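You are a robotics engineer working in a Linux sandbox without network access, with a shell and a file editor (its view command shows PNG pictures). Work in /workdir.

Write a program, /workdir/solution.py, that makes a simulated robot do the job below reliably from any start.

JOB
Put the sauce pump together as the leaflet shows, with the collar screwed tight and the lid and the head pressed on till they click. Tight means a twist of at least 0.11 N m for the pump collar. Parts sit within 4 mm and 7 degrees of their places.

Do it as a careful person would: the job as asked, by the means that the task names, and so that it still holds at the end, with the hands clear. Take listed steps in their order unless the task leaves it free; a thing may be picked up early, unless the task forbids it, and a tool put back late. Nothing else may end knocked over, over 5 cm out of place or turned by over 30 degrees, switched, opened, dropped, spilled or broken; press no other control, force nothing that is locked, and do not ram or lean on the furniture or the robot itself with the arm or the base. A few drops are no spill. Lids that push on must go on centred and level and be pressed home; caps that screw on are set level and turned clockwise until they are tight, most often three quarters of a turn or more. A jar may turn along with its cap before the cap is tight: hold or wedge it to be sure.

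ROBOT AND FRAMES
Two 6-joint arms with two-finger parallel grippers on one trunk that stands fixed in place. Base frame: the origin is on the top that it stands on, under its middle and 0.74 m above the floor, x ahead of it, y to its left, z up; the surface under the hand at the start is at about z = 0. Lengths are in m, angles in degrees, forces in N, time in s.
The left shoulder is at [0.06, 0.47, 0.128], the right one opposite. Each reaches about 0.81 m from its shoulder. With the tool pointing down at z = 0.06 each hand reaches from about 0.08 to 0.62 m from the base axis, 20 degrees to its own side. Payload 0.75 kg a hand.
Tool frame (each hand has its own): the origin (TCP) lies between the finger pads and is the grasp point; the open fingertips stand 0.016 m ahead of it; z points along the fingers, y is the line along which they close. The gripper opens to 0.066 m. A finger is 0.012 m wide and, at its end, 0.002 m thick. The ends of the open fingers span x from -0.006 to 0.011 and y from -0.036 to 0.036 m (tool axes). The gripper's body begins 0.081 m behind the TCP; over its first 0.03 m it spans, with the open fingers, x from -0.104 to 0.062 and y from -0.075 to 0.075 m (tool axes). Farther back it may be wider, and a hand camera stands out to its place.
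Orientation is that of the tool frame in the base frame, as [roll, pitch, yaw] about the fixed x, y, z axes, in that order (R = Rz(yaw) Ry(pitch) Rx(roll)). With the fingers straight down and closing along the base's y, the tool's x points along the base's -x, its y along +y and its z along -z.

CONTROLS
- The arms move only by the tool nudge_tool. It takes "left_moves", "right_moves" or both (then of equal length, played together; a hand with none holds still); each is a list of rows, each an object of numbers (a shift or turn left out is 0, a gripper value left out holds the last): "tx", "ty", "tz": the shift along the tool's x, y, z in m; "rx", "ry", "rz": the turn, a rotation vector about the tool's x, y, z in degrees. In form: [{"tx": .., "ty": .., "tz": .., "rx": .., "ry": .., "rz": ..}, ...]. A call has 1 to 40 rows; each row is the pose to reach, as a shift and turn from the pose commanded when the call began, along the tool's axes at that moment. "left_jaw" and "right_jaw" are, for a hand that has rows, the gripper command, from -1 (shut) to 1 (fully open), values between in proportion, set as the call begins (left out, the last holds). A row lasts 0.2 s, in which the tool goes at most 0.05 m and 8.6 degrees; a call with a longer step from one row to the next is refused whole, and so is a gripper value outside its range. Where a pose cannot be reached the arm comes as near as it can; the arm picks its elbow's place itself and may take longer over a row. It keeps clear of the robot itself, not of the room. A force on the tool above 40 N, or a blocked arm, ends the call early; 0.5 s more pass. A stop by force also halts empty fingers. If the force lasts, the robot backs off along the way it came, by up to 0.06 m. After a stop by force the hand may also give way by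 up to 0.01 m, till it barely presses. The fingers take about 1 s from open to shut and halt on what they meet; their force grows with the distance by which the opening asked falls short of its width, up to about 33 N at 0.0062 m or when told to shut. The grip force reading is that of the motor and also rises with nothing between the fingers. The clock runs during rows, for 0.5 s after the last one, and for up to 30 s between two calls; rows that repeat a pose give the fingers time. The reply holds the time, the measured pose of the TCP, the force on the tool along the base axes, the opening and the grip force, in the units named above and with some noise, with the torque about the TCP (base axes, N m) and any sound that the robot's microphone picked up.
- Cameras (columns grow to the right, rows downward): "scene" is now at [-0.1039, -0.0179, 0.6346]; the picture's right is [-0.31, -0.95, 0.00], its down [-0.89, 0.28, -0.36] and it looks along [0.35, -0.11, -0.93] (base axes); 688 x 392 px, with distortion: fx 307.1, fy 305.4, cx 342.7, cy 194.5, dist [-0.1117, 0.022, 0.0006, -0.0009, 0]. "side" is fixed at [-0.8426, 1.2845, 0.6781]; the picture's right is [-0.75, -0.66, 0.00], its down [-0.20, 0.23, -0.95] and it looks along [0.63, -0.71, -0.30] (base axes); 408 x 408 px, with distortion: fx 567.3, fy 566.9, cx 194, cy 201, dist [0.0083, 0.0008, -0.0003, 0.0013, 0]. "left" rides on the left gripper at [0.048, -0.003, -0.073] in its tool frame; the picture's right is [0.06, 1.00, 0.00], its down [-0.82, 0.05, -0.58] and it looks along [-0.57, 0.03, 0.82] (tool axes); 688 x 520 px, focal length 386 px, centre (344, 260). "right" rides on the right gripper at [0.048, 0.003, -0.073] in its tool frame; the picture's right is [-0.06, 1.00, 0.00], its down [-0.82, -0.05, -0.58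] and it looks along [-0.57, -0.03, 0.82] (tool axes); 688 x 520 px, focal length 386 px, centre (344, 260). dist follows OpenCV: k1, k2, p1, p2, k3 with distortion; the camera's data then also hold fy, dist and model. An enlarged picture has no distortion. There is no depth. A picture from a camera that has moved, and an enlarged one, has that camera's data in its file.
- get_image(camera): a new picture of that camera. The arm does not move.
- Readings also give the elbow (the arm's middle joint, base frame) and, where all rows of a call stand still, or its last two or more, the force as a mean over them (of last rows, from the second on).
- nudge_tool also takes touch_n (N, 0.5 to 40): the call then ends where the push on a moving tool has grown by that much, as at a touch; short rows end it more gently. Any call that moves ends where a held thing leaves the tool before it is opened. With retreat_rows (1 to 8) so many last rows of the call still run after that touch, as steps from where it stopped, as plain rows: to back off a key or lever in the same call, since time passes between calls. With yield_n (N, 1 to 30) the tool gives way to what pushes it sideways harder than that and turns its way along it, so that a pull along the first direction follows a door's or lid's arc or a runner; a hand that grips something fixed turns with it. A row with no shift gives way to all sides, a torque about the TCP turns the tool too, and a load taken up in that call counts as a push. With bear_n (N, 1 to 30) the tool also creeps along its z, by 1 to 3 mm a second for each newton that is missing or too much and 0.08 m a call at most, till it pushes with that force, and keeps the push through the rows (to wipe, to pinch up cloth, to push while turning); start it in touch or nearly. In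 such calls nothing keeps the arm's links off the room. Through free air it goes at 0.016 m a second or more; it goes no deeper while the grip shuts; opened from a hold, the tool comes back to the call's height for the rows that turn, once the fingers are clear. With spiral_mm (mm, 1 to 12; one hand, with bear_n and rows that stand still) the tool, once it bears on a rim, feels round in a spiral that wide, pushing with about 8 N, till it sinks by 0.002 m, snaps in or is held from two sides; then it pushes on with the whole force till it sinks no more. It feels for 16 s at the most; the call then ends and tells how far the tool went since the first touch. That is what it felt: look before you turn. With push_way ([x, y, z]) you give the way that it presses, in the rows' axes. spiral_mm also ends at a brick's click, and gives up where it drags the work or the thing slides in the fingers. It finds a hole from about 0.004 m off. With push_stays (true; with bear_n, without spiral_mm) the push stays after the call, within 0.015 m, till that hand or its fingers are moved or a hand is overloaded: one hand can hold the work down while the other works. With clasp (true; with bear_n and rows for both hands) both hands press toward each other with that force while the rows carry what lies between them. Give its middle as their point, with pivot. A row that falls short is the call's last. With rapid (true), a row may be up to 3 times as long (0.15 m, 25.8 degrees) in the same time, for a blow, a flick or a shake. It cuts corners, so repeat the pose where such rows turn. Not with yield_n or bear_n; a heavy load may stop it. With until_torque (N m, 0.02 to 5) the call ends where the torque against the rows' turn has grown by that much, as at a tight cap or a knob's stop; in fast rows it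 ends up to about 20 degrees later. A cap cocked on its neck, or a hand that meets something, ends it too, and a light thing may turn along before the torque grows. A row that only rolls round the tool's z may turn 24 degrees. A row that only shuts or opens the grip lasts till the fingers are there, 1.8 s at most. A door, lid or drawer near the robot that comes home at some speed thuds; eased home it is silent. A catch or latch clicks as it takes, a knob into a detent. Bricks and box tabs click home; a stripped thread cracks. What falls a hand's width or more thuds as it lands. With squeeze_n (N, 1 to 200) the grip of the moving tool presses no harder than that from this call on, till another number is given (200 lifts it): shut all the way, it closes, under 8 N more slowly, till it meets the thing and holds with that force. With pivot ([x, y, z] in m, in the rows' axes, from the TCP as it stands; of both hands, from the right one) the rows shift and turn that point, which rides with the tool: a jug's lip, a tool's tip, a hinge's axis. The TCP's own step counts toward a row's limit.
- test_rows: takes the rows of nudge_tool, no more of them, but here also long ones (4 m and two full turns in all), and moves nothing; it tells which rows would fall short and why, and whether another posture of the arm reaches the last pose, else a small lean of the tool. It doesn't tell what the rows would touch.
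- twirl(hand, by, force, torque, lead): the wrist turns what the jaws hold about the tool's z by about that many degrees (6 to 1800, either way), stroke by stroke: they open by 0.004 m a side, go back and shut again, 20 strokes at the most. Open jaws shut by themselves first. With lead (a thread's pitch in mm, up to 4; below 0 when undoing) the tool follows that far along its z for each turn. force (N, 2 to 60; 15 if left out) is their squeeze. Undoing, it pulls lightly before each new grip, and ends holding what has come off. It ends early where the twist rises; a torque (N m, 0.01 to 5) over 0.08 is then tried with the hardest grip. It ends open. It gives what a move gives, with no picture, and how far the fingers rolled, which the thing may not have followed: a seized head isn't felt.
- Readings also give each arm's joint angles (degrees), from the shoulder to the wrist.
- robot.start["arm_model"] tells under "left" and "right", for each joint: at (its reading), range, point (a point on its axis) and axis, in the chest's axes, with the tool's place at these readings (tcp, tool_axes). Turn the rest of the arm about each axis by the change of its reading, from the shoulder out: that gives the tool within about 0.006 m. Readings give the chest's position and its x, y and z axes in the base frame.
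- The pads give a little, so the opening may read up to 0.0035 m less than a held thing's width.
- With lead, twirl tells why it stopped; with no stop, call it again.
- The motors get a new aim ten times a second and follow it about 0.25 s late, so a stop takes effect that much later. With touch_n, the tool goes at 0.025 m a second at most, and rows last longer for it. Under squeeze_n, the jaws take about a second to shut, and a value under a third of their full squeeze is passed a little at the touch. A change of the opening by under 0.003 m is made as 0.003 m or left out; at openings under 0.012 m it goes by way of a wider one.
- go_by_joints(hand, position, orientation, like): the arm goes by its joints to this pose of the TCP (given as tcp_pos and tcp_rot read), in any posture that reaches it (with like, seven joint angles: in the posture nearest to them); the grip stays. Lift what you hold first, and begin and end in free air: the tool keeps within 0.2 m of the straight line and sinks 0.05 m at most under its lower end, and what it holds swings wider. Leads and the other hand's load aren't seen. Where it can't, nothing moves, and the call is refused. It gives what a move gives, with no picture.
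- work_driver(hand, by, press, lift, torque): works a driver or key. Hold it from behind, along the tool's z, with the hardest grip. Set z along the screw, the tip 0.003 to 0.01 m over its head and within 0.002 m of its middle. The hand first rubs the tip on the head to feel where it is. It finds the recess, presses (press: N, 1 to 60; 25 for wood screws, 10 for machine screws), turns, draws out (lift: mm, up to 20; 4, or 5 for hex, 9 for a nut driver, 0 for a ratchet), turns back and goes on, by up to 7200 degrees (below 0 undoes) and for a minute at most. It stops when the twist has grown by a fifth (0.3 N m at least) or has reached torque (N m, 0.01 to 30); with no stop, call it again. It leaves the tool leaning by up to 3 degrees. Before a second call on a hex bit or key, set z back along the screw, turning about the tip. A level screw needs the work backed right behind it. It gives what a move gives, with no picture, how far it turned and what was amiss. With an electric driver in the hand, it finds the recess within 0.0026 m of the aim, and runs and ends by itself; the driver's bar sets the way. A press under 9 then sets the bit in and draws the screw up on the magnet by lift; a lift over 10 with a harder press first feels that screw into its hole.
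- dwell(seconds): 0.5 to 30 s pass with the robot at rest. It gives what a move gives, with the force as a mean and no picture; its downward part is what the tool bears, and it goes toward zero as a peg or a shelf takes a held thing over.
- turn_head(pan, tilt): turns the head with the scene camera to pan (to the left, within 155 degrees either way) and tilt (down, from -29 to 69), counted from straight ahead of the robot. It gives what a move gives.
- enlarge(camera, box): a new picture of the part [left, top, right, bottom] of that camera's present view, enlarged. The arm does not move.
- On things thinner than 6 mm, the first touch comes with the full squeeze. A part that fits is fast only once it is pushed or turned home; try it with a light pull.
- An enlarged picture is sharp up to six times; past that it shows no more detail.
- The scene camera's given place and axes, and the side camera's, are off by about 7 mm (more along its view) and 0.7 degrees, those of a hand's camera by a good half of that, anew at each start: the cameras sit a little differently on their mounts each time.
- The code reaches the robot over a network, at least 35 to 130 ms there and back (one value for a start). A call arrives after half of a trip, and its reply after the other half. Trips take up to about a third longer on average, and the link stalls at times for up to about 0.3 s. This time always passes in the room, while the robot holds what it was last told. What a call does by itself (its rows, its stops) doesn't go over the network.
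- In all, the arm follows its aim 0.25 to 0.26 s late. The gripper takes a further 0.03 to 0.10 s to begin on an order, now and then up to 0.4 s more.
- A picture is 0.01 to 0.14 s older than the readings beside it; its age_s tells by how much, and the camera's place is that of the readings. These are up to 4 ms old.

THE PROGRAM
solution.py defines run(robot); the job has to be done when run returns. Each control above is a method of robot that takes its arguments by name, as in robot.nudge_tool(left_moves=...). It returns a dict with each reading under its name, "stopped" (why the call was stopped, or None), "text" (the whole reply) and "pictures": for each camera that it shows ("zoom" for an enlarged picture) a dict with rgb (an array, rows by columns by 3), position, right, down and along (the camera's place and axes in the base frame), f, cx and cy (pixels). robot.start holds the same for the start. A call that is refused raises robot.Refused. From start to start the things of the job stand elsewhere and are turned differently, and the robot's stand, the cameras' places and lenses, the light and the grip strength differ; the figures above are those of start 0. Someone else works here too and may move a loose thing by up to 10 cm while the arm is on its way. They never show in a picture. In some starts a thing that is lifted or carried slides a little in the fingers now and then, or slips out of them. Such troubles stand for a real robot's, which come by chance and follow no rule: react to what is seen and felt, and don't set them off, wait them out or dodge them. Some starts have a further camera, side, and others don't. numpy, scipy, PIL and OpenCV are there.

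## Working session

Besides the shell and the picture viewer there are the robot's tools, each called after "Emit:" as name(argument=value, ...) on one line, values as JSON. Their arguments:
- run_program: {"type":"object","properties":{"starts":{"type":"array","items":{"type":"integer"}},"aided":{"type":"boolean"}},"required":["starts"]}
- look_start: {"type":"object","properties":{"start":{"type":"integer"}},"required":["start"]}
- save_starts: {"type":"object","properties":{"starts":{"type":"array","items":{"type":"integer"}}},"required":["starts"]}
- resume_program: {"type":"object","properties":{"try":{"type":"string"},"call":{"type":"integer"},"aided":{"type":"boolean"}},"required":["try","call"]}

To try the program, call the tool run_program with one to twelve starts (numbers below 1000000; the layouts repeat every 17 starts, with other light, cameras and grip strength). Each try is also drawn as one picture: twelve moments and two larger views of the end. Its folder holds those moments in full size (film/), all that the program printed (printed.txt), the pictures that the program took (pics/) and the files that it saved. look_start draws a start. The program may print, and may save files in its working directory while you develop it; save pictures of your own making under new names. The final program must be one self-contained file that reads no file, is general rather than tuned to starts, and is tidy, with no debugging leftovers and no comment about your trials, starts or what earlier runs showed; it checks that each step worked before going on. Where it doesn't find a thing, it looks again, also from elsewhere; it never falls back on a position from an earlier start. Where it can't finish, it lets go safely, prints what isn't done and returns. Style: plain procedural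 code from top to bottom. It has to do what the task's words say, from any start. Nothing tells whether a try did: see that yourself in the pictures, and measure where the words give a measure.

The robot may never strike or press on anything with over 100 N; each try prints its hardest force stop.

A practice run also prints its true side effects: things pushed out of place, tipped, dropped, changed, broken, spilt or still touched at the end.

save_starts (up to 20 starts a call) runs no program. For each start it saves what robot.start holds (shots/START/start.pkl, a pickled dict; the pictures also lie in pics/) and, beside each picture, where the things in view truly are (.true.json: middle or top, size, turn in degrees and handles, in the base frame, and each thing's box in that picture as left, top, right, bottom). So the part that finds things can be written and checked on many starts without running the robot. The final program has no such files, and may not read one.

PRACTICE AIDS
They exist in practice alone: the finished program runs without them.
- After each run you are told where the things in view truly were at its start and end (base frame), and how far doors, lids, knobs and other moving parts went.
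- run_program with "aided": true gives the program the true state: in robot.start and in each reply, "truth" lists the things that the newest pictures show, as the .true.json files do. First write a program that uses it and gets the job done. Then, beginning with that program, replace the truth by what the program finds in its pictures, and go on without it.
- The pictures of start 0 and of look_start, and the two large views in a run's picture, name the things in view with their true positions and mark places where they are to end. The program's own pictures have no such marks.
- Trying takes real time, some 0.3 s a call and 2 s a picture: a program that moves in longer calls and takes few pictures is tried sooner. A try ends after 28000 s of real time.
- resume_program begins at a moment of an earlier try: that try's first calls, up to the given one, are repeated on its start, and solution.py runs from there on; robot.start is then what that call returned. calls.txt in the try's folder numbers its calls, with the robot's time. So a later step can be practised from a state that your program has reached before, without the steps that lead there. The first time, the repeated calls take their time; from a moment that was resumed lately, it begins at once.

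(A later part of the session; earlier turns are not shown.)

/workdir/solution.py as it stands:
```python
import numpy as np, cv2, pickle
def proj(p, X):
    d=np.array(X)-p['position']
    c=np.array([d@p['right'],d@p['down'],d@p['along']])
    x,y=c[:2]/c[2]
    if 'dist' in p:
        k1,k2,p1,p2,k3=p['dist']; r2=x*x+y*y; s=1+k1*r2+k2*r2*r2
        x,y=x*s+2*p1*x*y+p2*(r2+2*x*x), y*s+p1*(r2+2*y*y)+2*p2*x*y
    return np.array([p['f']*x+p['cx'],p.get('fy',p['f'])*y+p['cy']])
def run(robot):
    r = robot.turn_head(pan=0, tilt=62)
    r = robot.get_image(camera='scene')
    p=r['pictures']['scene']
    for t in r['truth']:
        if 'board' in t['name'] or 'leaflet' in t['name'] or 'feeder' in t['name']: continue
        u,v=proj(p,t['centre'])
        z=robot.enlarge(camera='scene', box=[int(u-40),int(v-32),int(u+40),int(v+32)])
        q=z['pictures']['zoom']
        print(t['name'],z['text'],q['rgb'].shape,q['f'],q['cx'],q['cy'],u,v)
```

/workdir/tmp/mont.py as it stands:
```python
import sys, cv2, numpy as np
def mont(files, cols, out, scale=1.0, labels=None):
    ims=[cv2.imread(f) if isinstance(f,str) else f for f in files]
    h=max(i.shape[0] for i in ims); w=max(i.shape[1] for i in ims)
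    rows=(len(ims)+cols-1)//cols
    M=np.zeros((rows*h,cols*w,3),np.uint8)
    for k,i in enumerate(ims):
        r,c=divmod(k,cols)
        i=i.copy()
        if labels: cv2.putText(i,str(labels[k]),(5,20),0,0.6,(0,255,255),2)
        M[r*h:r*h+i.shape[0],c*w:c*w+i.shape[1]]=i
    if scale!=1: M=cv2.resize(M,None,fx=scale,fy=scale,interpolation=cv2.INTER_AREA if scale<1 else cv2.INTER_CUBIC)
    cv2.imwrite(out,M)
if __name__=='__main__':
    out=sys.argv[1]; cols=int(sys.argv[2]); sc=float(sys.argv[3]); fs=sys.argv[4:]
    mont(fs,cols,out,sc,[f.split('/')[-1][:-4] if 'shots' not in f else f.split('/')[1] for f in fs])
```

Emit:
run_program(starts=[0,13], aided=true)

```text
start 0: the program ran to its end; ended at 2 s after 10 calls; force stops 0; side effects: none; picture: runs/003_start0/film.png
truly, at the start (base frame, m): sauce pot middle [0.213, -0.044, 0.059], turned -116.0 degrees; pump barrel middle [0.28, -0.217, 0.073], turned -38.0 degrees; valve ball middle [0.237, -0.319, 0.007], turned 14.0 degrees; pump spring middle [0.083, -0.262, 0.01], turned -89.0 degrees; pump plunger middle [0.19, -0.27, 0.058], turned -90.0 degrees; pot lid middle [0.354, 0.262, 0.025], turned 166.0 degrees; pump collar middle [0.214, 0.135, 0.026], turned -112.0 degrees; pump head middle [0.081, 0.163, 0.016], turned -26.0 degrees; sauce pump works board middle [0.24, -0.23, 0.017], turned -90.0 degrees; label feeder middle [0.226, 0.64, 0.038], turned -90.0 degrees; sauce pump leaflet middle [0.503, -0.043, 0.133], turned -89.0 degrees; sauce pump cap board middle [0.255, 0.17, 0.009], turned -90.0 degrees
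truly, at the end (base frame, m): sauce pot middle [0.213, -0.044, 0.059], turned -116.0 degrees; pump barrel middle [0.28, -0.217, 0.073], turned -38.0 degrees; valve ball middle [0.237, -0.319, 0.007], turned 14.0 degrees; pump spring middle [0.083, -0.262, 0.01], turned -89.0 degrees; pump plunger middle [0.19, -0.27, 0.058], turned -90.0 degrees; pot lid middle [0.354, 0.262, 0.025], turned 166.0 degrees; pump collar middle [0.214, 0.135, 0.026], turned -112.0 degrees; pump head middle [0.081, 0.163, 0.016], turned -26.0 degrees; sauce pump works board middle [0.24, -0.23, 0.017], turned -90.0 degrees; label feeder middle [0.226, 0.64, 0.038], turned -90.0 degrees; sauce pump leaflet middle [0.503, -0.043, 0.133], turned -89.0 degrees; sauce pump cap board middle [0.255, 0.17, 0.009], turned -90.0 degrees
sauce pot 6.01 times; it has an f, cx and cy of its own (389, 688, 3) 1845.0 221.0 185.0 363.0063328646747 196.5707570293759
pump barrel 5.88 times; it has an f, cx and cy of its own (389, 688, 3) 1805.0 -234.5 361.6 439.586337388354 167.15423672265052
valve ball 5.81 times; it has an f, cx and cy of its own (389, 688, 3) 1784.5 -454.1 179.5 476.37134430346737 197.61407306773796
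pump spring 5.68 times; it has an f, cx and cy of its own (389, 688, 3) 1744.7 -374.5 -193.0 465.1842236392018 260.6708466281894
pump plunger 5.83 times; it has an f, cx and cy of its own (389, 688, 3) 1789.6 -400.5 124.4 467.87596376173434 206.07758413857684
pot lid 5.83 times; it has an f, cx and cy of its own (389, 688, 3) 1789.6 974.0 444.6 237.2657130389103 153.1220383338066
pump collar 5.96 times; it has an f, cx and cy of its own (389, 688, 3) 1831.5 709.7 142.7 282.41475035205224 203.03061443488514
pump head 5.80 times; it has an f, cx and cy of its own (389, 688, 3) 1782.0 810.3 -202.1 264.49005804483863 261.84926184331

start 13: the program ran to its end; ended at 2 s after 10 calls; force stops 0; side effects: none; picture: runs/003_start13/film.png
truly, at the start (base frame, m): sauce pot middle [0.145, -0.013, 0.059], turned -94.0 degrees; pump barrel middle [0.219, -0.164, 0.073], turned 90.0 degrees; valve ball middle [0.267, -0.311, 0.015], turned -23.0 degrees; pump spring middle [0.143, -0.141, 0.038], turned 170.0 degrees; pump plunger middle [0.138, -0.284, 0.058], turned -88.0 degrees; pot lid middle [0.272, 0.213, 0.028], turned 84.0 degrees; pump collar middle [0.096, 0.228, 0.026], turned 115.0 degrees; pump head middle [0.133, 0.115, 0.024], turned -18.0 degrees; sauce pump works board middle [0.187, -0.242, 0.017], turned -88.0 degrees; label feeder middle [0.176, 0.64, 0.038], turned -90.0 degrees; sauce pump leaflet middle [0.453, -0.007, 0.133], turned -90.0 degrees; sauce pump cap board middle [0.205, 0.17, 0.009], turned -90.0 degrees
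truly, at the end (base frame, m): sauce pot middle [0.145, -0.013, 0.059], turned -94.0 degrees; pump barrel middle [0.219, -0.164, 0.073], turned 90.0 degrees; valve ball middle [0.267, -0.311, 0.015], turned -23.0 degrees; pump spring middle [0.143, -0.141, 0.038], turned 170.0 degrees; pump plunger middle [0.138, -0.284, 0.058], turned -88.0 degrees; pot lid middle [0.272, 0.213, 0.028], turned 84.0 degrees; pump collar middle [0.096, 0.228, 0.026], turned 115.0 degrees; pump head middle [0.133, 0.115, 0.024], turned -18.0 degrees; sauce pump works board middle [0.187, -0.242, 0.017], turned -88.0 degrees; label feeder middle [0.176, 0.64, 0.038], turned -90.0 degrees; sauce pump leaflet middle [0.453, -0.007, 0.133], turned -90.0 degrees; sauce pump cap board middle [0.205, 0.17, 0.009], turned -90.0 degrees
sauce pot 6.00 times; it has an f, cx and cy of its own (389, 688, 3) 1952.0 305.4 -3.0 349.59824138164714 227.32498920935146
pump barrel 5.94 times; it has an f, cx and cy of its own (389, 688, 3) 1932.3 -145.7 222.0 424.570916414568 190.41019665379406
valve ball 5.83 times; it has an f, cx and cy of its own (389, 688, 3) 1896.7 -479.2 258.6 480.0928707343826 184.25000197892686
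pump spring 5.93 times; it has an f, cx and cy of its own (389, 688, 3) 1929.5 -79.1 -33.1 413.6251223019237 232.08523002770067
pump plunger 5.78 times; it has an f, cx and cy of its own (389, 688, 3) 1880.7 -517.1 -20.3 487.42532062468564 230.20012583274655
pot lid 5.91 times; it has an f, cx and cy of its own (389, 688, 3) 1923.9 924.6 288.6 246.54291061527687 179.09276553068352
pump collar 5.77 times; it has an f, cx and cy of its own (389, 688, 3) 1878.1 1027.9 -166.4 227.44040369704334 255.97459427783906
pump head 5.93 times; it has an f, cx and cy of its own (389, 688, 3) 1929.5 690.2 -74.6 285.6564810280581 239.22852139088056
```

```bash
cd /workdir; python3 - <<'EOF'
import cv2,glob,sys
sys.path.insert(0,'tmp')
from mont import mont
ims=[]
for d in ('runs/003_start0','runs/003_start13'):
    for f in sorted(glob.glob(d+'/pics/*zoom.png')):
        ims.append(cv2.imread(f)[:,130:560])
mont(ims,4,'tmp/a.png')
EOF
cat runs/003_start0/pics/003_zoom.json; python3 -c "
import cv2; print(cv2.imread('/workdir/runs/003_start0/film.png').shape, cv2.imread('/workdir/runs/003_start0/film/00_0s.png').shape)"
```

```text
{"position": [-0.0918, -0.0001, 0.6421], "right": [-0.0012, -1.0, 0.0], "down": [-0.883, 0.001, -0.4693], "along": [0.4693, -0.0005, -0.883], "f": 1845.0, "cx": 221.0, "cy": 185.0, "age_s": 0.091}(1000, 1280, 3) (400, 640, 3)
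```

View /workdir/tmp/a.png

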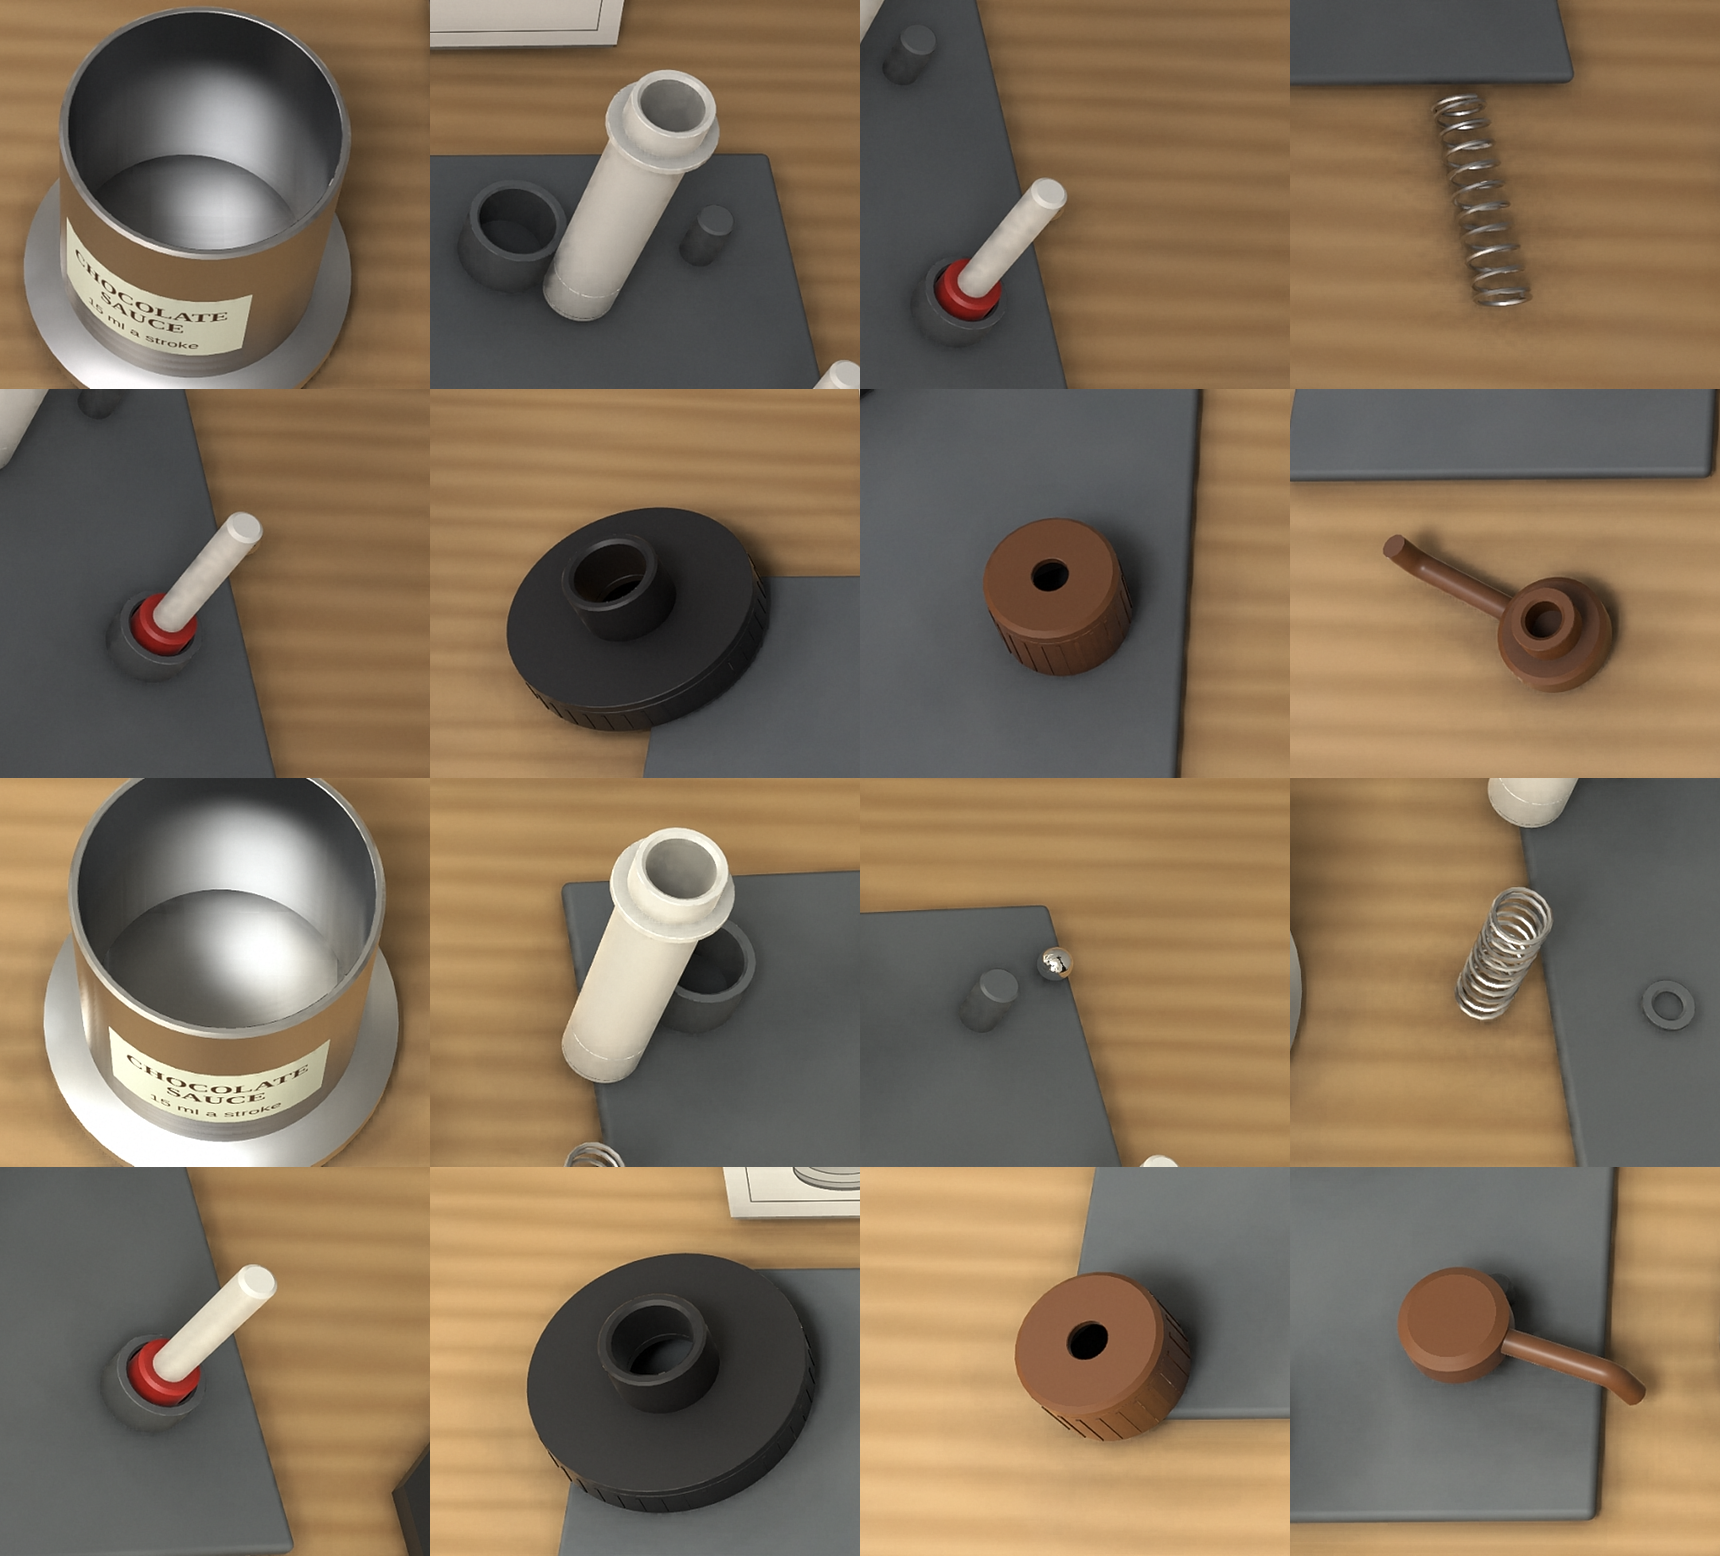

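View /workdir/runs/003_start0/film.png

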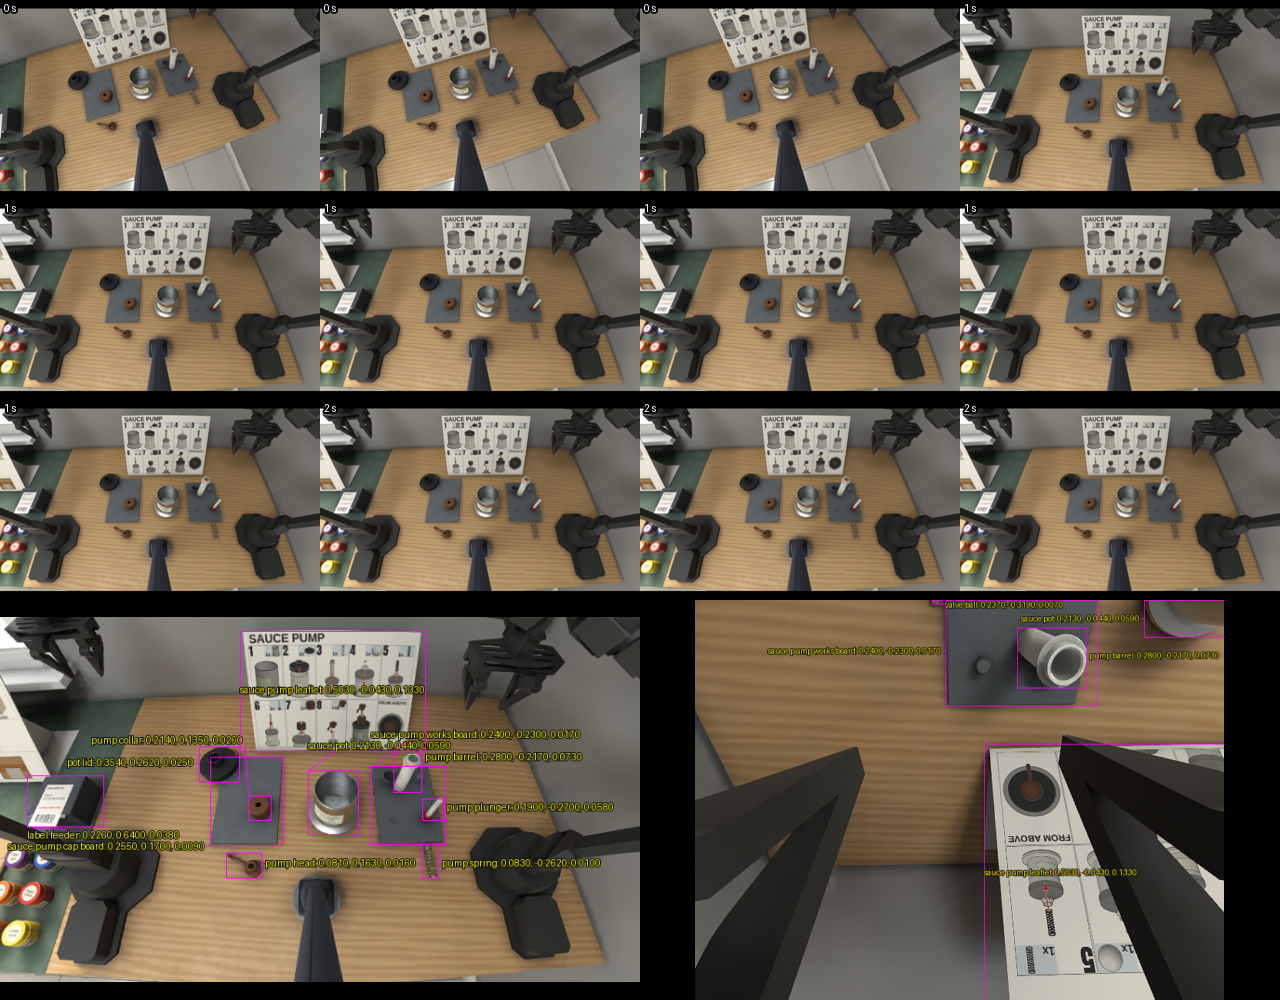

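```bash
cd /workdir; mkdir -p dev; cat > dev/base0.py <<'EOF'
import numpy as np, cv2, pickle, time
from scipy.spatial.transform import Rotation as Rot
np.set_printoptions(precision=4, suppress=True, linewidth=160)
def T_of(p, R):
    T=np.eye(4); T[:3,:3]=R; T[:3,3]=p; return T
def read_pose(r, h):
    return T_of(r[h+'_tcp_pos'], Rot.from_euler('xyz', r[h+'_tcp_rot'], degrees=True).as_matrix())
def row_of(T0, T):
    D=np.linalg.inv(T0)@T
    rv=Rot.from_matrix(D[:3,:3]).as_rotvec(degrees=True)
    return dict(zip(('tx','ty','tz','rx','ry','rz'), map(float,[*D[:3,3],*rv])))
def between(A,B,step=0.03,turn=6.0):
    rv=Rot.from_matrix(A[:3,:3].T@B[:3,:3]).as_rotvec()
    n=int(max(1,np.ceil(np.linalg.norm(B[:3,3]-A[:3,3])/step),np.ceil(np.degrees(np.linalg.norm(rv))/turn)))
    return [T_of(A[:3,3]+(B[:3,3]-A[:3,3])*k/n, A[:3,:3]@Rot.from_rotvec(rv*k/n).as_matrix()) for k in range(1,n+1)]
def aim(p, az, tilt, roll=0):
    R=Rot.from_euler('ZYZ',[az,180-tilt,roll],degrees=True).as_matrix()
    return T_of(p,R)
CMD={}
LOG=[]
def go(robot,h,T,hold=1,**kw):
    P=between(CMD[h],T)+[T]*hold
    while P:
        c,P=P[:40],P[40:]
        r=robot.nudge_tool(**{h+'_moves':[row_of(CMD[h],X) for X in c]},**kw)
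        CMD[h]=c[-1]
    return r
EOF
cat dev/base0.py > solution.py; cat >> solution.py <<'EOF'
def run(robot):
    s=robot.start
    for h in ('left','right'): CMD[h]=read_pose(s,h)
    t=time.time()
    r=robot.turn_head(pan=0,tilt=58)
    h='right'
    def rep(r,tag):
        M=read_pose(r,h); D=row_of(CMD[h],M)
        print(tag, 'cmd',CMD[h][:3,3]*1000,'err',(M[:3,3]-CMD[h][:3,3])*1000, np.array([D['rx'],D['ry'],D['rz']]).round(2), r[h+'_joint angles'], r[h+'_ft_force'], r['clock'], round(time.time()-t,1))
        LOG.append((tag,CMD[h].copy(),{k:v for k,v in r.items() if k!='pictures'}))
    r=go(robot,h,CMD[h]); print(r['text']); print(list(r['pictures'])); rep(r,'still')
    T=aim([0.25,-0.1,0.25],60,20)
    r=go(robot,h,T); rep(r,'go'); print(r['text'])
    r=robot.dwell(seconds=1); rep(r,'dwell')
    r=robot.dwell(seconds=3); rep(r,'dwell')
    for ax in range(3):
        for d in [1]*6+[-1]*10+[1]*4:
            T=T.copy(); T[ax,3]+=d*0.002
            r=go(robot,h,T,hold=0); rep(r,'ax%d'%ax)
    pickle.dump(LOG,open('log.pkl','wb'))
EOF
```

```text
(no output)
```

Emit:
run_program(starts=[13], aided=true)

```text
start 13: the program ran to its end; ended at 58 s after 65 calls; force stops 0; side effects: none; picture: runs/004_start13/film.png
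truly, at the start (base frame, m): sauce pot middle [0.145, -0.013, 0.059], turned -94.0 degrees; pump barrel middle [0.219, -0.164, 0.073], turned 90.0 degrees; valve ball middle [0.267, -0.311, 0.015], turned -23.0 degrees; pump spring middle [0.143, -0.141, 0.038], turned 170.0 degrees; pump plunger middle [0.138, -0.284, 0.058], turned -88.0 degrees; pot lid middle [0.272, 0.213, 0.028], turned 84.0 degrees; pump collar middle [0.096, 0.228, 0.026], turned 115.0 degrees; pump head middle [0.133, 0.115, 0.024], turned -18.0 degrees; sauce pump works board middle [0.187, -0.242, 0.017], turned -88.0 degrees; label feeder middle [0.176, 0.64, 0.038], turned -90.0 degrees; sauce pump leaflet middle [0.453, -0.007, 0.133], turned -90.0 degrees; sauce pump cap board middle [0.205, 0.17, 0.009], turned -90.0 degrees
truly, at the end (base frame, m): sauce pot middle [0.145, -0.013, 0.059], turned -94.0 degrees; pump barrel middle [0.219, -0.164, 0.073], turned 90.0 degrees; pump spring middle [0.143, -0.141, 0.038], turned 170.0 degrees; pump plunger middle [0.138, -0.284, 0.058], turned -88.0 degrees; pot lid middle [0.272, 0.213, 0.028], turned 84.0 degrees; pump collar middle [0.096, 0.228, 0.026], turned 115.0 degrees; pump head middle [0.133, 0.115, 0.024], turned -18.0 degrees; sauce pump leaflet middle [0.453, -0.007, 0.133], turned -90.0 degrees; sauce pump works board middle [0.187, -0.242, 0.017], turned -88.0 degrees; label feeder middle [0.176, 0.64, 0.038], turned -90.0 degrees; sauce pump cap board middle [0.205, 0.17, 0.009], turned -90.0 degrees
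 [-2.3, -7.8, -3.6] 44.0 36.7
ax2 cmd [ 250. -100.  256.] err [ 1.  -2.2 -2.7] [ 0.43  0.3  -0.19] [63.3, -2.3, 0.0, 90.1, -1.6, 72.5, 3.4] [-3.9, -6.4, -4.2] 44.8 38.0
ax2 cmd [ 250. -100.  258.] err [ 0.9 -2.1 -3.3] [ 0.43  0.3  -0.19] [63.3, -2.3, 0.0, 89.9, -1.6, 72.8, 3.4] [-3.5, -6.4, -4.8] 45.6 38.6
ax2 cmd [ 250. -100.  260.] err [ 0.9 -2.1 -3.5] [ 0.43  0.4  -0.19] [63.3, -2.3, 0.0, 89.5, -1.6, 73.2, 3.4] [-3.2, -7.7, -4.9] 46.4 39.1
ax2 cmd [ 250. -100.  262.] err [ 0.7 -2.  -2.3] [ 0.47  0.3  -0.1 ] [63.3, -2.2, 0.0, 88.9, -1.6, 73.8, 3.4] [-2.3, -7.4, -5.4] 47.2 39.7
ax2 cmd [ 250. -100.  260.] err [ 1.  -1.4 -1.2] [ 0.47  0.3  -0.1 ] [63.3, -2.1, 0.0, 88.9, -1.6, 73.6, 3.4] [-1.6, -4.8, -1.4] 48.0 40.3
ax2 cmd [ 250. -100.  258.] err [ 2.  -0.3  1. ] [ 0.37 -0.1  -0.09] [63.3, -2.1, 0.0, 88.9, -1.6, 73.2, 3.4] [2.8, 0.3, 2.7] 48.8 40.9
ax2 cmd [ 250. -100.  256.] err [ 1.6 -0.2  1.2] [ 0.33 -0.1  -0.19] [63.3, -2.1, 0.0, 89.3, -1.6, 72.9, 3.4] [2.0, 2.3, 3.1] 49.6 41.5
ax2 cmd [ 250. -100.  254.] err [1.7 0.2 0.9] [ 0.43 -0.1  -0.19] [63.4, -2.1, 0.0, 89.7, -1.6, 72.3, 3.4] [1.8, 1.8, 3.8] 50.4 42.7
ax2 cmd [ 250. -100.  252.] err [ 2.1 -0.7  1.5] [ 0.63  0.1  -0.19] [63.4, -2.1, 0.0, 89.9, -1.9, 72.3, 3.5] [1.8, 1.8, 4.0] 51.2 43.3
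ax2 cmd [ 250. -100.  250.] err [ 2.2 -0.4  1.9] [ 0.67 -0.   -0.09] [63.4, -2.1, 0.0, 90.2, -1.9, 72.0, 3.6] [1.4, 0.2, 3.7] 52.0 43.8
ax2 cmd [ 250. -100.  248.] err [ 1.8 -0.9  1.5] [ 0.67  0.2  -0.1 ] [63.4, -2.1, 0.0, 90.7, -1.9, 71.7, 3.6] [2.2, 1.1, 3.1] 52.8 44.4
ax2 cmd [ 250. -100.  246.] err [ 1.6 -1.4  1. ] [ 0.63  0.3  -0.19] [63.4, -2.1, 0.0, 91.1, -1.9, 71.4, 3.6] [2.5, 3.1, 3.2] 53.6 45.0
ax2 cmd [ 250. -100.  244.] err [ 1.6 -1.1  0.2] [ 0.63  0.3  -0.19] [63.4, -2.1, 0.0, 91.6, -1.9, 70.9, 3.6] [3.4, 3.0, 3.4] 54.4 45.6
ax2 cmd [ 250. -100.  242.] err [ 1.6 -0.6  0.2] [ 0.63  0.2  -0.19] [63.4, -2.1, 0.0, 92.0, -1.9, 70.4, 3.6] [1.3, 2.9, 3.8] 55.1 46.1
ax2 cmd [ 250. -100.  244.] err [ 1.4 -1.1 -2.1] [ 0.63  0.4  -0.19] [63.4, -2.1, 0.0, 92.1, -1.9, 70.5, 3.7] [0.4, -1.1, 0.4] 55.9 47.4
ax2 cmd [ 250. -100.  246.] err [ 0.7 -2.3 -4. ] [ 0.63  0.8  -0.19] [63.4, -2.1, 0.0, 91.9, -1.9, 71.0, 3.7] [-2.3, -6.2, -5.0] 56.8 48.0
ax2 cmd [ 250. -100.  248.] err [ 0.8 -2.2 -4.3] [ 0.63  0.8  -0.19] [63.4, -2.1, 0.0, 91.6, -1.9, 71.3, 3.7] [-1.9, -5.2, -4.8] 57.5 48.6
ax2 cmd [ 250. -100.  250.] err [ 0.8 -2.5 -4.3] [ 0.67  0.8  -0.1 ] [63.4, -2.1, 0.0, 91.3, -1.9, 71.7, 3.7] [-1.8, -6.7, -4.2] 58.3 49.2
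```

```bash
cd /workdir; d=$(ls -d runs/* | tail -1); ls $d $d/pics | head -30; cat $d/printed.txt
```

```text
runs/004_start13:
calls.txt
film
film.png
log.pkl
pics
printed.txt
solution.py

runs/004_start13/pics:
000_left.json
000_left.png
000_right.json
000_right.png
000_scene.json
000_scene.png
000_side.json
000_side.png
clock: 2.2
left_tcp_pos: [0.3951, 0.4702, 0.2483]
left_tcp_rot: [179.9, -1.2, 179.8]
left_ft_force: [-3.0, -0.1, -1.5]
left_mean force: [-1.94, 0.09, -1.06]
left_moment: [0.07, -0.07, -0.01]
left_width: 0.066
left_finger_force: 0.0
left_joint angles: [0.0, -3.7, 0.0, 90.5, -0.1, 94.5, -0.2]
left_elbow: [0.1, 0.4699, 0.431]
right_tcp_pos: [0.3266, -0.3407, 0.2563]
right_tcp_rot: [-179.6, -0.9, 180.0]
right_ft_force: [0.8, 0.1, 0.2]
right_mean force: [0.53, 0.48, 0.95]
right_moment: [0.02, 0.15, -0.04]
right_width: 0.066
right_finger_force: 0.1
right_joint angles: [25.9, -11.1, 0.0, 96.8, 0.0, 95.3, 25.8]
right_elbow: [0.0611, -0.4702, 0.4339]
right joints allow a turn about the tool's z of: [150.0, -200.0]
chest position: [0.0002, 0.0, 0.1279]
chest axes: [[1.0, 0.0, 0.0], [0.0, 1.0, 0.0], [0.0, 0.0, 1.0]]
head pan, tilt: [0.0, 57.9]
[]
still cmd [ 326.4 -340.7  256.4] err [ 0.2  0.  -0.1] [-0.1  0.  -0. ] [25.9, -11.1, 0.0, 96.8, 0.0, 95.3, 25.8] [0.8, 0.1, 0.2] 2.2 1.6
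go cmd [ 250. -100.  250.] err [-0.4 -5.3 -1.2] [0.57 0.5  0.19] [63.4, -2.9, 0.0, 91.6, -1.8, 71.8, 3.9] [-2.3, -5.3, -3.3] 5.2 3.6
clock: 5.2
left_tcp_pos: [0.3952, 0.4702, 0.2483]
left_tcp_rot: [179.9, -1.2, 179.8]
left_ft_force: [-2.1, 0.2, -0.4]
left_moment: [0.05, -0.1, 0.02]
left_width: 0.066
left_finger_force: 0.1
left_joint angles: [0.0, -3.7, 0.0, 90.5, -0.1, 94.5, -0.2]
left_elbow: [0.1, 0.4699, 0.431]
right_tcp_pos: [0.2496, -0.1053, 0.2488]
right_tcp_rot: [-179.5, 19.5, -120.2]
right_ft_force: [-2.3, -5.3, -3.3]
right_moment: [-0.12, 0.02, -0.1]
right_width: 0.066
right_finger_force: 0.1
right_joint angles: [63.4, -2.9, 0.0, 91.6, -1.8, 71.8, 3.9]
right_elbow: [0.0802, -0.43, 0.431]
right joints allow a turn about the tool's z of: [170.0, -180.0]
chest position: [0.0002, 0.0, 0.1279]
chest axes: [[1.0, 0.0, 0.0], [0.0, 1.0, 0.0], [0.0, 0.0, 1.0]]
head pan, tilt: [0.0, 57.9]
dwell cmd [ 250. -100.  250.] err [-0.5 -5.1 -1. ] [0.57 0.4  0.19] [63.4, -2.9, 0.0, 91.6, -1.8, 71.8, 3.9] [-1.5, -4.9, -2.4] 6.8 5.5
dwell cmd [ 250. -100.  250.] err [-0.5 -4.7 -0.6] [0.57 0.4  0.19] [63.4, -2.8, 0.0, 91.5, -1.8, 71.8, 3.9] [-0.8, -3.8, -1.7] 10.4 7.5
ax0 cmd [ 252. -100.  250.] err [-2.6 -4.3 -1.4] [ 0.5  0.5 -0. ] [63.4, -2.7, 0.0, 91.5, -1.7, 71.8, 3.7] [-3.5, -6.7, -3.8] 11.2 8.7
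ax0 cmd [ 254. -100.  250.] err [-4.3 -2.9 -2.5] [ 0.4   0.5  -0.28] [63.4, -2.4, 0.0, 91.4, -1.6, 71.7, 3.4] [-4.4, -6.6, -3.0] 12.0 9.3
ax0 cmd [ 256. -100.  250.] err [-4.1 -2.8 -2.9] [ 0.36  0.5  -0.38] [63.1, -2.2, 0.0, 91.2, -1.4, 71.7, 2.9] [-6.0, -5.7, -4.1] 12.8 9.9
ax0 cmd [ 258. -100.  250.] err [-3.7 -2.2 -3.2] [ 0.36  0.5  -0.38] [62.8, -1.9, 0.0, 90.9, -1.3, 71.7, 2.6] [-5.1, -6.7, -4.3] 13.6 10.5
ax0 cmd [ 260. -100.  250.] err [-3.6 -2.  -2.3] [ 0.26  0.4  -0.38] [62.4, -1.7, 0.0, 90.5, -1.2, 71.7, 2.2] [-4.9, -6.5, -3.8] 14.4 11.1
ax0 cmd [ 262. -100.  250.] err [-3.4 -1.7 -3.2] [ 0.26  0.5  -0.38] [62.1, -1.4, 0.0, 90.3, -1.1, 71.7, 1.9] [-4.4, -7.2, -3.4] 15.2 11.7
ax0 cmd [ 260. -100.  250.] err [-1.  -1.5 -2.7] [ 0.26  0.4  -0.38] [62.1, -1.4, 0.0, 90.2, -1.0, 71.7, 1.9] [-3.5, -6.1, -4.3] 16.0 12.4
ax0 cmd [ 258. -100.  250.] err [ 1.1 -1.5 -2.6] [ 0.3   0.4  -0.28] [62.1, -1.4, 0.0, 90.2, -1.1, 71.7, 2.0] [-1.3, -1.4, -0.6] 16.8 13.6
ax0 cmd [ 256. -100.  250.] err [ 2.7 -1.2 -2.6] [ 0.37  0.4  -0.1 ] [62.2, -1.4, 0.0, 90.2, -1.2, 71.6, 2.3] [2.4, 0.5, 0.1] 17.6 14.2
ax0 cmd [ 254. -100.  250.] err [ 2.8 -0.2 -3. ] [ 0.37  0.4  -0.1 ] [62.6, -1.4, 0.0, 90.3, -1.3, 71.6, 2.7] [4.1, 4.2, 2.8] 18.4 14.9
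ax0 cmd [ 252. -100.  250.] err [ 3.1  0.3 -3.4] [ 0.37  0.5  -0.1 ] [62.9, -1.4, 0.0, 90.4, -1.4, 71.6, 3.0] [5.2, 5.3, 3.6] 19.2 15.6
ax0 cmd [ 250. -100.  250.] err [ 3.6  0.7 -3.6] [ 0.47  0.5  -0.1 ] [63.1, -1.5, 0.0, 90.4, -1.5, 71.6, 3.3] [4.4, 5.9, 3.5] 20.0 16.2
ax0 cmd [ 248. -100.  250.] err [ 3.1  0.5 -5.1] [ 0.47  0.7  -0.1 ] [63.5, -1.6, 0.0, 90.8, -1.7, 71.6, 3.6] [5.4, 8.5, 4.2] 20.8 16.8
ax0 cmd [ 246. -100.  250.] err [ 3.5  1.3 -5.4] [ 0.43  0.7  -0.19] [63.8, -1.6, 0.0, 90.9, -1.8, 71.5, 3.9] [4.9, 7.4, 3.4] 21.6 17.4
ax0 cmd [ 244. -100.  250.] err [ 2.7  1.3 -4.9] [ 0.47  0.6  -0.1 ] [64.2, -1.9, 0.0, 91.2, -1.9, 71.5, 4.4] [5.6, 8.7, 1.9] 22.4 18.7
ax0 cmd [ 242. -100.  250.] err [ 3.2  1.1 -5.5] [ 0.47  0.7  -0.1 ] [64.4, -2.0, 0.0, 91.4, -2.0, 71.4, 4.7] [4.8, 8.3, 3.2] 23.2 19.4
ax0 cmd [ 244. -100.  250.] err [ 1.2  1.1 -5.5] [ 0.47  0.7  -0.1 ] [64.4, -2.0, 0.0, 91.5, -2.0, 71.4, 4.7] [3.4, 6.8, 3.4] 24.0 20.0
ax0 cmd [ 246. -100.  250.] err [-0.9  1.1 -5.5] [ 0.43  0.7  -0.19] [64.4, -2.0, 0.0, 91.5, -2.0, 71.4, 4.6] [1.0, 4.1, 0.3] 24.8 20.7
ax0 cmd [ 248. -100.  250.] err [-2.7  1.  -5.5] [ 0.37  0.7  -0.38] [64.3, -2.0, 0.0, 91.5, -1.9, 71.4, 4.3] [-1.6, -0.3, -3.3] 25.6 21.2
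ax0 cmd [ 250. -100.  250.] err [-2.6 -0.1 -5.7] [ 0.33  0.7  -0.47] [63.9, -2.0, 0.0, 91.4, -1.8, 71.4, 3.8] [-4.0, -3.3, -4.1] 26.4 21.8
ax1 cmd [250. -98. 250.] err [-1.7 -1.3 -3.4] [ 0.33  0.4  -0.47] [63.9, -2.0, 0.0, 91.1, -1.7, 71.5, 3.7] [-3.7, -6.2, -4.3] 27.2 22.4
ax1 cmd [250. -96. 250.] err [-1.2 -2.2 -3.5] [ 0.36  0.4  -0.38] [63.9, -1.8, 0.0, 90.8, -1.7, 71.5, 3.8] [-2.6, -7.3, -4.1] 28.0 23.6
ax1 cmd [250. -94. 250.] err [-0.4 -2.3 -3.2] [ 0.36  0.4  -0.38] [63.9, -1.4, 0.0, 90.3, -1.8, 71.5, 3.8] [-2.7, -6.4, -4.0] 28.8 24.2
ax1 cmd [250. -92. 250.] err [ 0.1 -3.1 -3.1] [ 0.36  0.3  -0.38] [63.9, -1.2, 0.0, 90.1, -1.8, 71.5, 3.9] [-2.9, -7.8, -5.4] 29.6 24.9
ax1 cmd [250. -90. 250.] err [ 0.6 -4.9 -3.8] [ 0.43  0.4  -0.19] [63.9, -1.1, 0.0, 90.0, -1.8, 71.5, 4.0] [-1.8, -8.3, -3.6] 30.4 25.4
ax1 cmd [250. -88. 250.] err [ 0.3 -4.2 -3.4] [ 0.47  0.4  -0.1 ] [64.1, -0.6, 0.0, 89.5, -1.9, 71.6, 4.3] [-2.1, -8.2, -4.2] 31.2 26.0
ax1 cmd [250. -90. 250.] err [ 0.2 -2.4 -3.3] [ 0.47  0.4  -0.1 ] [64.1, -0.6, 0.0, 89.5, -1.9, 71.7, 4.3] [-1.6, -3.8, -3.0] 32.0 26.6
ax1 cmd [250. -92. 250.] err [ 0.2 -0.4 -3.3] [ 0.47  0.4  -0.1 ] [64.1, -0.6, 0.0, 89.4, -1.9, 71.7, 4.3] [0.4, -0.3, -1.5] 32.8 27.2
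ax1 cmd [250. -94. 250.] err [ 0.   1.1 -4.3] [ 0.43  0.6  -0.19] [64.1, -0.6, 0.0, 89.6, -1.9, 71.8, 4.2] [3.3, 8.4, 2.8] 33.6 28.5
ax1 cmd [250. -96. 250.] err [-0.5  2.4 -4.5] [ 0.37  0.6  -0.38] [64.1, -0.8, 0.0, 89.8, -1.8, 71.8, 4.0] [3.1, 9.6, 2.9] 34.4 29.0
ax1 cmd [250. -98. 250.] err [-1.8  1.6 -4.5] [ 0.33  0.7  -0.47] [64.1, -1.3, 0.0, 90.4, -1.8, 71.7, 3.9] [3.3, 9.9, 3.3] 35.2 29.7
ax1 cmd [ 250. -100.  250.] err [-1.7  2.7 -3.6] [ 0.33  0.6  -0.47] [64.0, -1.5, 0.0, 90.5, -1.8, 71.7, 3.8] [3.2, 8.8, 2.9] 36.0 30.4
ax1 cmd [ 250. -102.  250.] err [-2.1  3.3 -4. ] [ 0.37  0.7  -0.38] [64.0, -1.7, 0.0, 90.8, -1.8, 71.7, 3.8] [1.9, 9.7, 3.4] 36.8 30.9
ax1 cmd [ 250. -104.  250.] err [-2.   3.4 -4.2] [ 0.33  0.7  -0.47] [63.8, -2.1, 0.0, 91.3, -1.7, 71.6, 3.7] [2.9, 9.4, 4.0] 37.6 31.5
ax1 cmd [ 250. -106.  250.] err [-1.4  3.5 -3.4] [ 0.37  0.6  -0.38] [63.6, -2.4, 0.0, 91.5, -1.6, 71.6, 3.5] [2.6, 8.8, 2.5] 38.4 32.1
ax1 cmd [ 250. -108.  250.] err [-0.9  2.7 -3. ] [ 0.37  0.6  -0.38] [63.3, -2.8, 0.0, 91.9, -1.5, 71.6, 3.2] [2.9, 8.5, 2.2] 39.2 33.3
ax1 cmd [ 250. -106.  250.] err [-0.9  0.7 -3. ] [ 0.37  0.6  -0.38] [63.3, -2.8, 0.0, 91.9, -1.5, 71.6, 3.2] [1.9, 3.7, 0.1] 40.0 33.8
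ax1 cmd [ 250. -104.  250.] err [-0.9 -1.3 -3. ] [ 0.37  0.6  -0.38] [63.3, -2.8, 0.0, 91.9, -1.5, 71.6, 3.2] [0.1, -0.6, -1.0] 40.8 34.4
ax1 cmd [ 250. -102.  250.] err [-0.8 -3.  -2.8] [ 0.36  0.5  -0.38] [63.3, -2.8, 0.0, 91.9, -1.5, 71.5, 3.2] [-1.3, -5.5, -2.2] 41.6 35.0
ax1 cmd [ 250. -100.  250.] err [ 0.  -3.7 -2.8] [ 0.43  0.4  -0.19] [63.3, -2.6, 0.0, 91.6, -1.6, 71.5, 3.3] [-3.4, -7.9, -4.0] 42.4 35.5
ax2 cmd [ 250. -100.  252.] err [ 0.5 -2.7 -3.8] [ 0.43  0.4  -0.19] [63.3, -2.4, 0.0, 91.3, -1.6, 71.6, 3.3] [-3.2, -7.1, -4.3] 43.2 36.1
ax2 cmd [ 250. -100.  254.] err [ 0.8 -2.2 -2.9] [ 0.43  0.3  -0.19] [63.3, -2.3, 0.0, 90.6, -1.6, 72.2, 3.4] [-2.3, -7.8, -3.6] 44.0 36.7
ax2 cmd [ 250. -100.  256.] err [ 1.  -2.2 -2.7] [ 0.43  0.3  -0.19] [63.3, -2.3, 0.0, 90.1, -1.6, 72.5, 3.4] [-3.9, -6.4, -4.2] 44.8 38.0
ax2 cmd [ 250. -100.  258.] err [ 0.9 -2.1 -3.3] [ 0.43  0.3  -0.19] [63.3, -2.3, 0.0, 89.9, -1.6, 72.8, 3.4] [-3.5, -6.4, -4.8] 45.6 38.6
ax2 cmd [ 250. -100.  260.] err [ 0.9 -2.1 -3.5] [ 0.43  0.4  -0.19] [63.3, -2.3, 0.0, 89.5, -1.6, 73.2, 3.4] [-3.2, -7.7, -4.9] 46.4 39.1
ax2 cmd [ 250. -100.  262.] err [ 0.7 -2.  -2.3] [ 0.47  0.3  -0.1 ] [63.3, -2.2, 0.0, 88.9, -1.6, 73.8, 3.4] [-2.3, -7.4, -5.4] 47.2 39.7
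ax2 cmd [ 250. -100.  260.] err [ 1.  -1.4 -1.2] [ 0.47  0.3  -0.1 ] [63.3, -2.1, 0.0, 88.9, -1.6, 73.6, 3.4] [-1.6, -4.8, -1.4] 48.0 40.3
ax2 cmd [ 250. -100.  258.] err [ 2.  -0.3  1. ] [ 0.37 -0.1  -0.09] [63.3, -2.1, 0.0, 88.9, -1.6, 73.2, 3.4] [2.8, 0.3, 2.7] 48.8 40.9
ax2 cmd [ 250. -100.  256.] err [ 1.6 -0.2  1.2] [ 0.33 -0.1  -0.19] [63.3, -2.1, 0.0, 89.3, -1.6, 72.9, 3.4] [2.0, 2.3, 3.1] 49.6 41.5
ax2 cmd [ 250. -100.  254.] err [1.7 0.2 0.9] [ 0.43 -0.1  -0.19] [63.4, -2.1, 0.0, 89.7, -1.6, 72.3, 3.4] [1.8, 1.8, 3.8] 50.4 42.7
ax2 cmd [ 250. -100.  252.] err [ 2.1 -0.7  1.5] [ 0.63  0.1  -0.19] [63.4, -2.1, 0.0, 89.9, -1.9, 72.3, 3.5] [1.8, 1.8, 4.0] 51.2 43.3
ax2 cmd [ 250. -100.  250.] err [ 2.2 -0.4  1.9] [ 0.67 -0.   -0.09] [63.4, -2.1, 0.0, 90.2, -1.9, 72.0, 3.6] [1.4, 0.2, 3.7] 52.0 43.8
ax2 cmd [ 250. -100.  248.] err [ 1.8 -0.9  1.5] [ 0.67  0.2  -0.1 ] [63.4, -2.1, 0.0, 90.7, -1.9, 71.7, 3.6] [2.2, 1.1, 3.1] 52.8 44.4
ax2 cmd [ 250. -100.  246.] err [ 1.6 -1.4  1. ] [ 0.63  0.3  -0.19] [63.4, -2.1, 0.0, 91.1, -1.9, 71.4, 3.6] [2.5, 3.1, 3.2] 53.6 45.0
ax2 cmd [ 250. -100.  244.] err [ 1.6 -1.1  0.2] [ 0.63  0.3  -0.19] [63.4, -2.1, 0.0, 91.6, -1.9, 70.9, 3.6] [3.4, 3.0, 3.4] 54.4 45.6
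ax2 cmd [ 250. -100.  242.] err [ 1.6 -0.6  0.2] [ 0.63  0.2  -0.19] [63.4, -2.1, 0.0, 92.0, -1.9, 70.4, 3.6] [1.3, 2.9, 3.8] 55.1 46.1
ax2 cmd [ 250. -100.  244.] err [ 1.4 -1.1 -2.1] [ 0.63  0.4  -0.19] [63.4, -2.1, 0.0, 92.1, -1.9, 70.5, 3.7] [0.4, -1.1, 0.4] 55.9 47.4
ax2 cmd [ 250. -100.  246.] err [ 0.7 -2.3 -4. ] [ 0.63  0.8  -0.19] [63.4, -2.1, 0.0, 91.9, -1.9, 71.0, 3.7] [-2.3, -6.2, -5.0] 56.8 48.0
ax2 cmd [ 250. -100.  248.] err [ 0.8 -2.2 -4.3] [ 0.63  0.8  -0.19] [63.4, -2.1, 0.0, 91.6, -1.9, 71.3, 3.7] [-1.9, -5.2, -4.8] 57.5 48.6
ax2 cmd [ 250. -100.  250.] err [ 0.8 -2.5 -4.3] [ 0.67  0.8  -0.1 ] [63.4, -2.1, 0.0, 91.3, -1.9, 71.7, 3.7] [-1.8, -6.7, -4.2] 58.3 49.2
```

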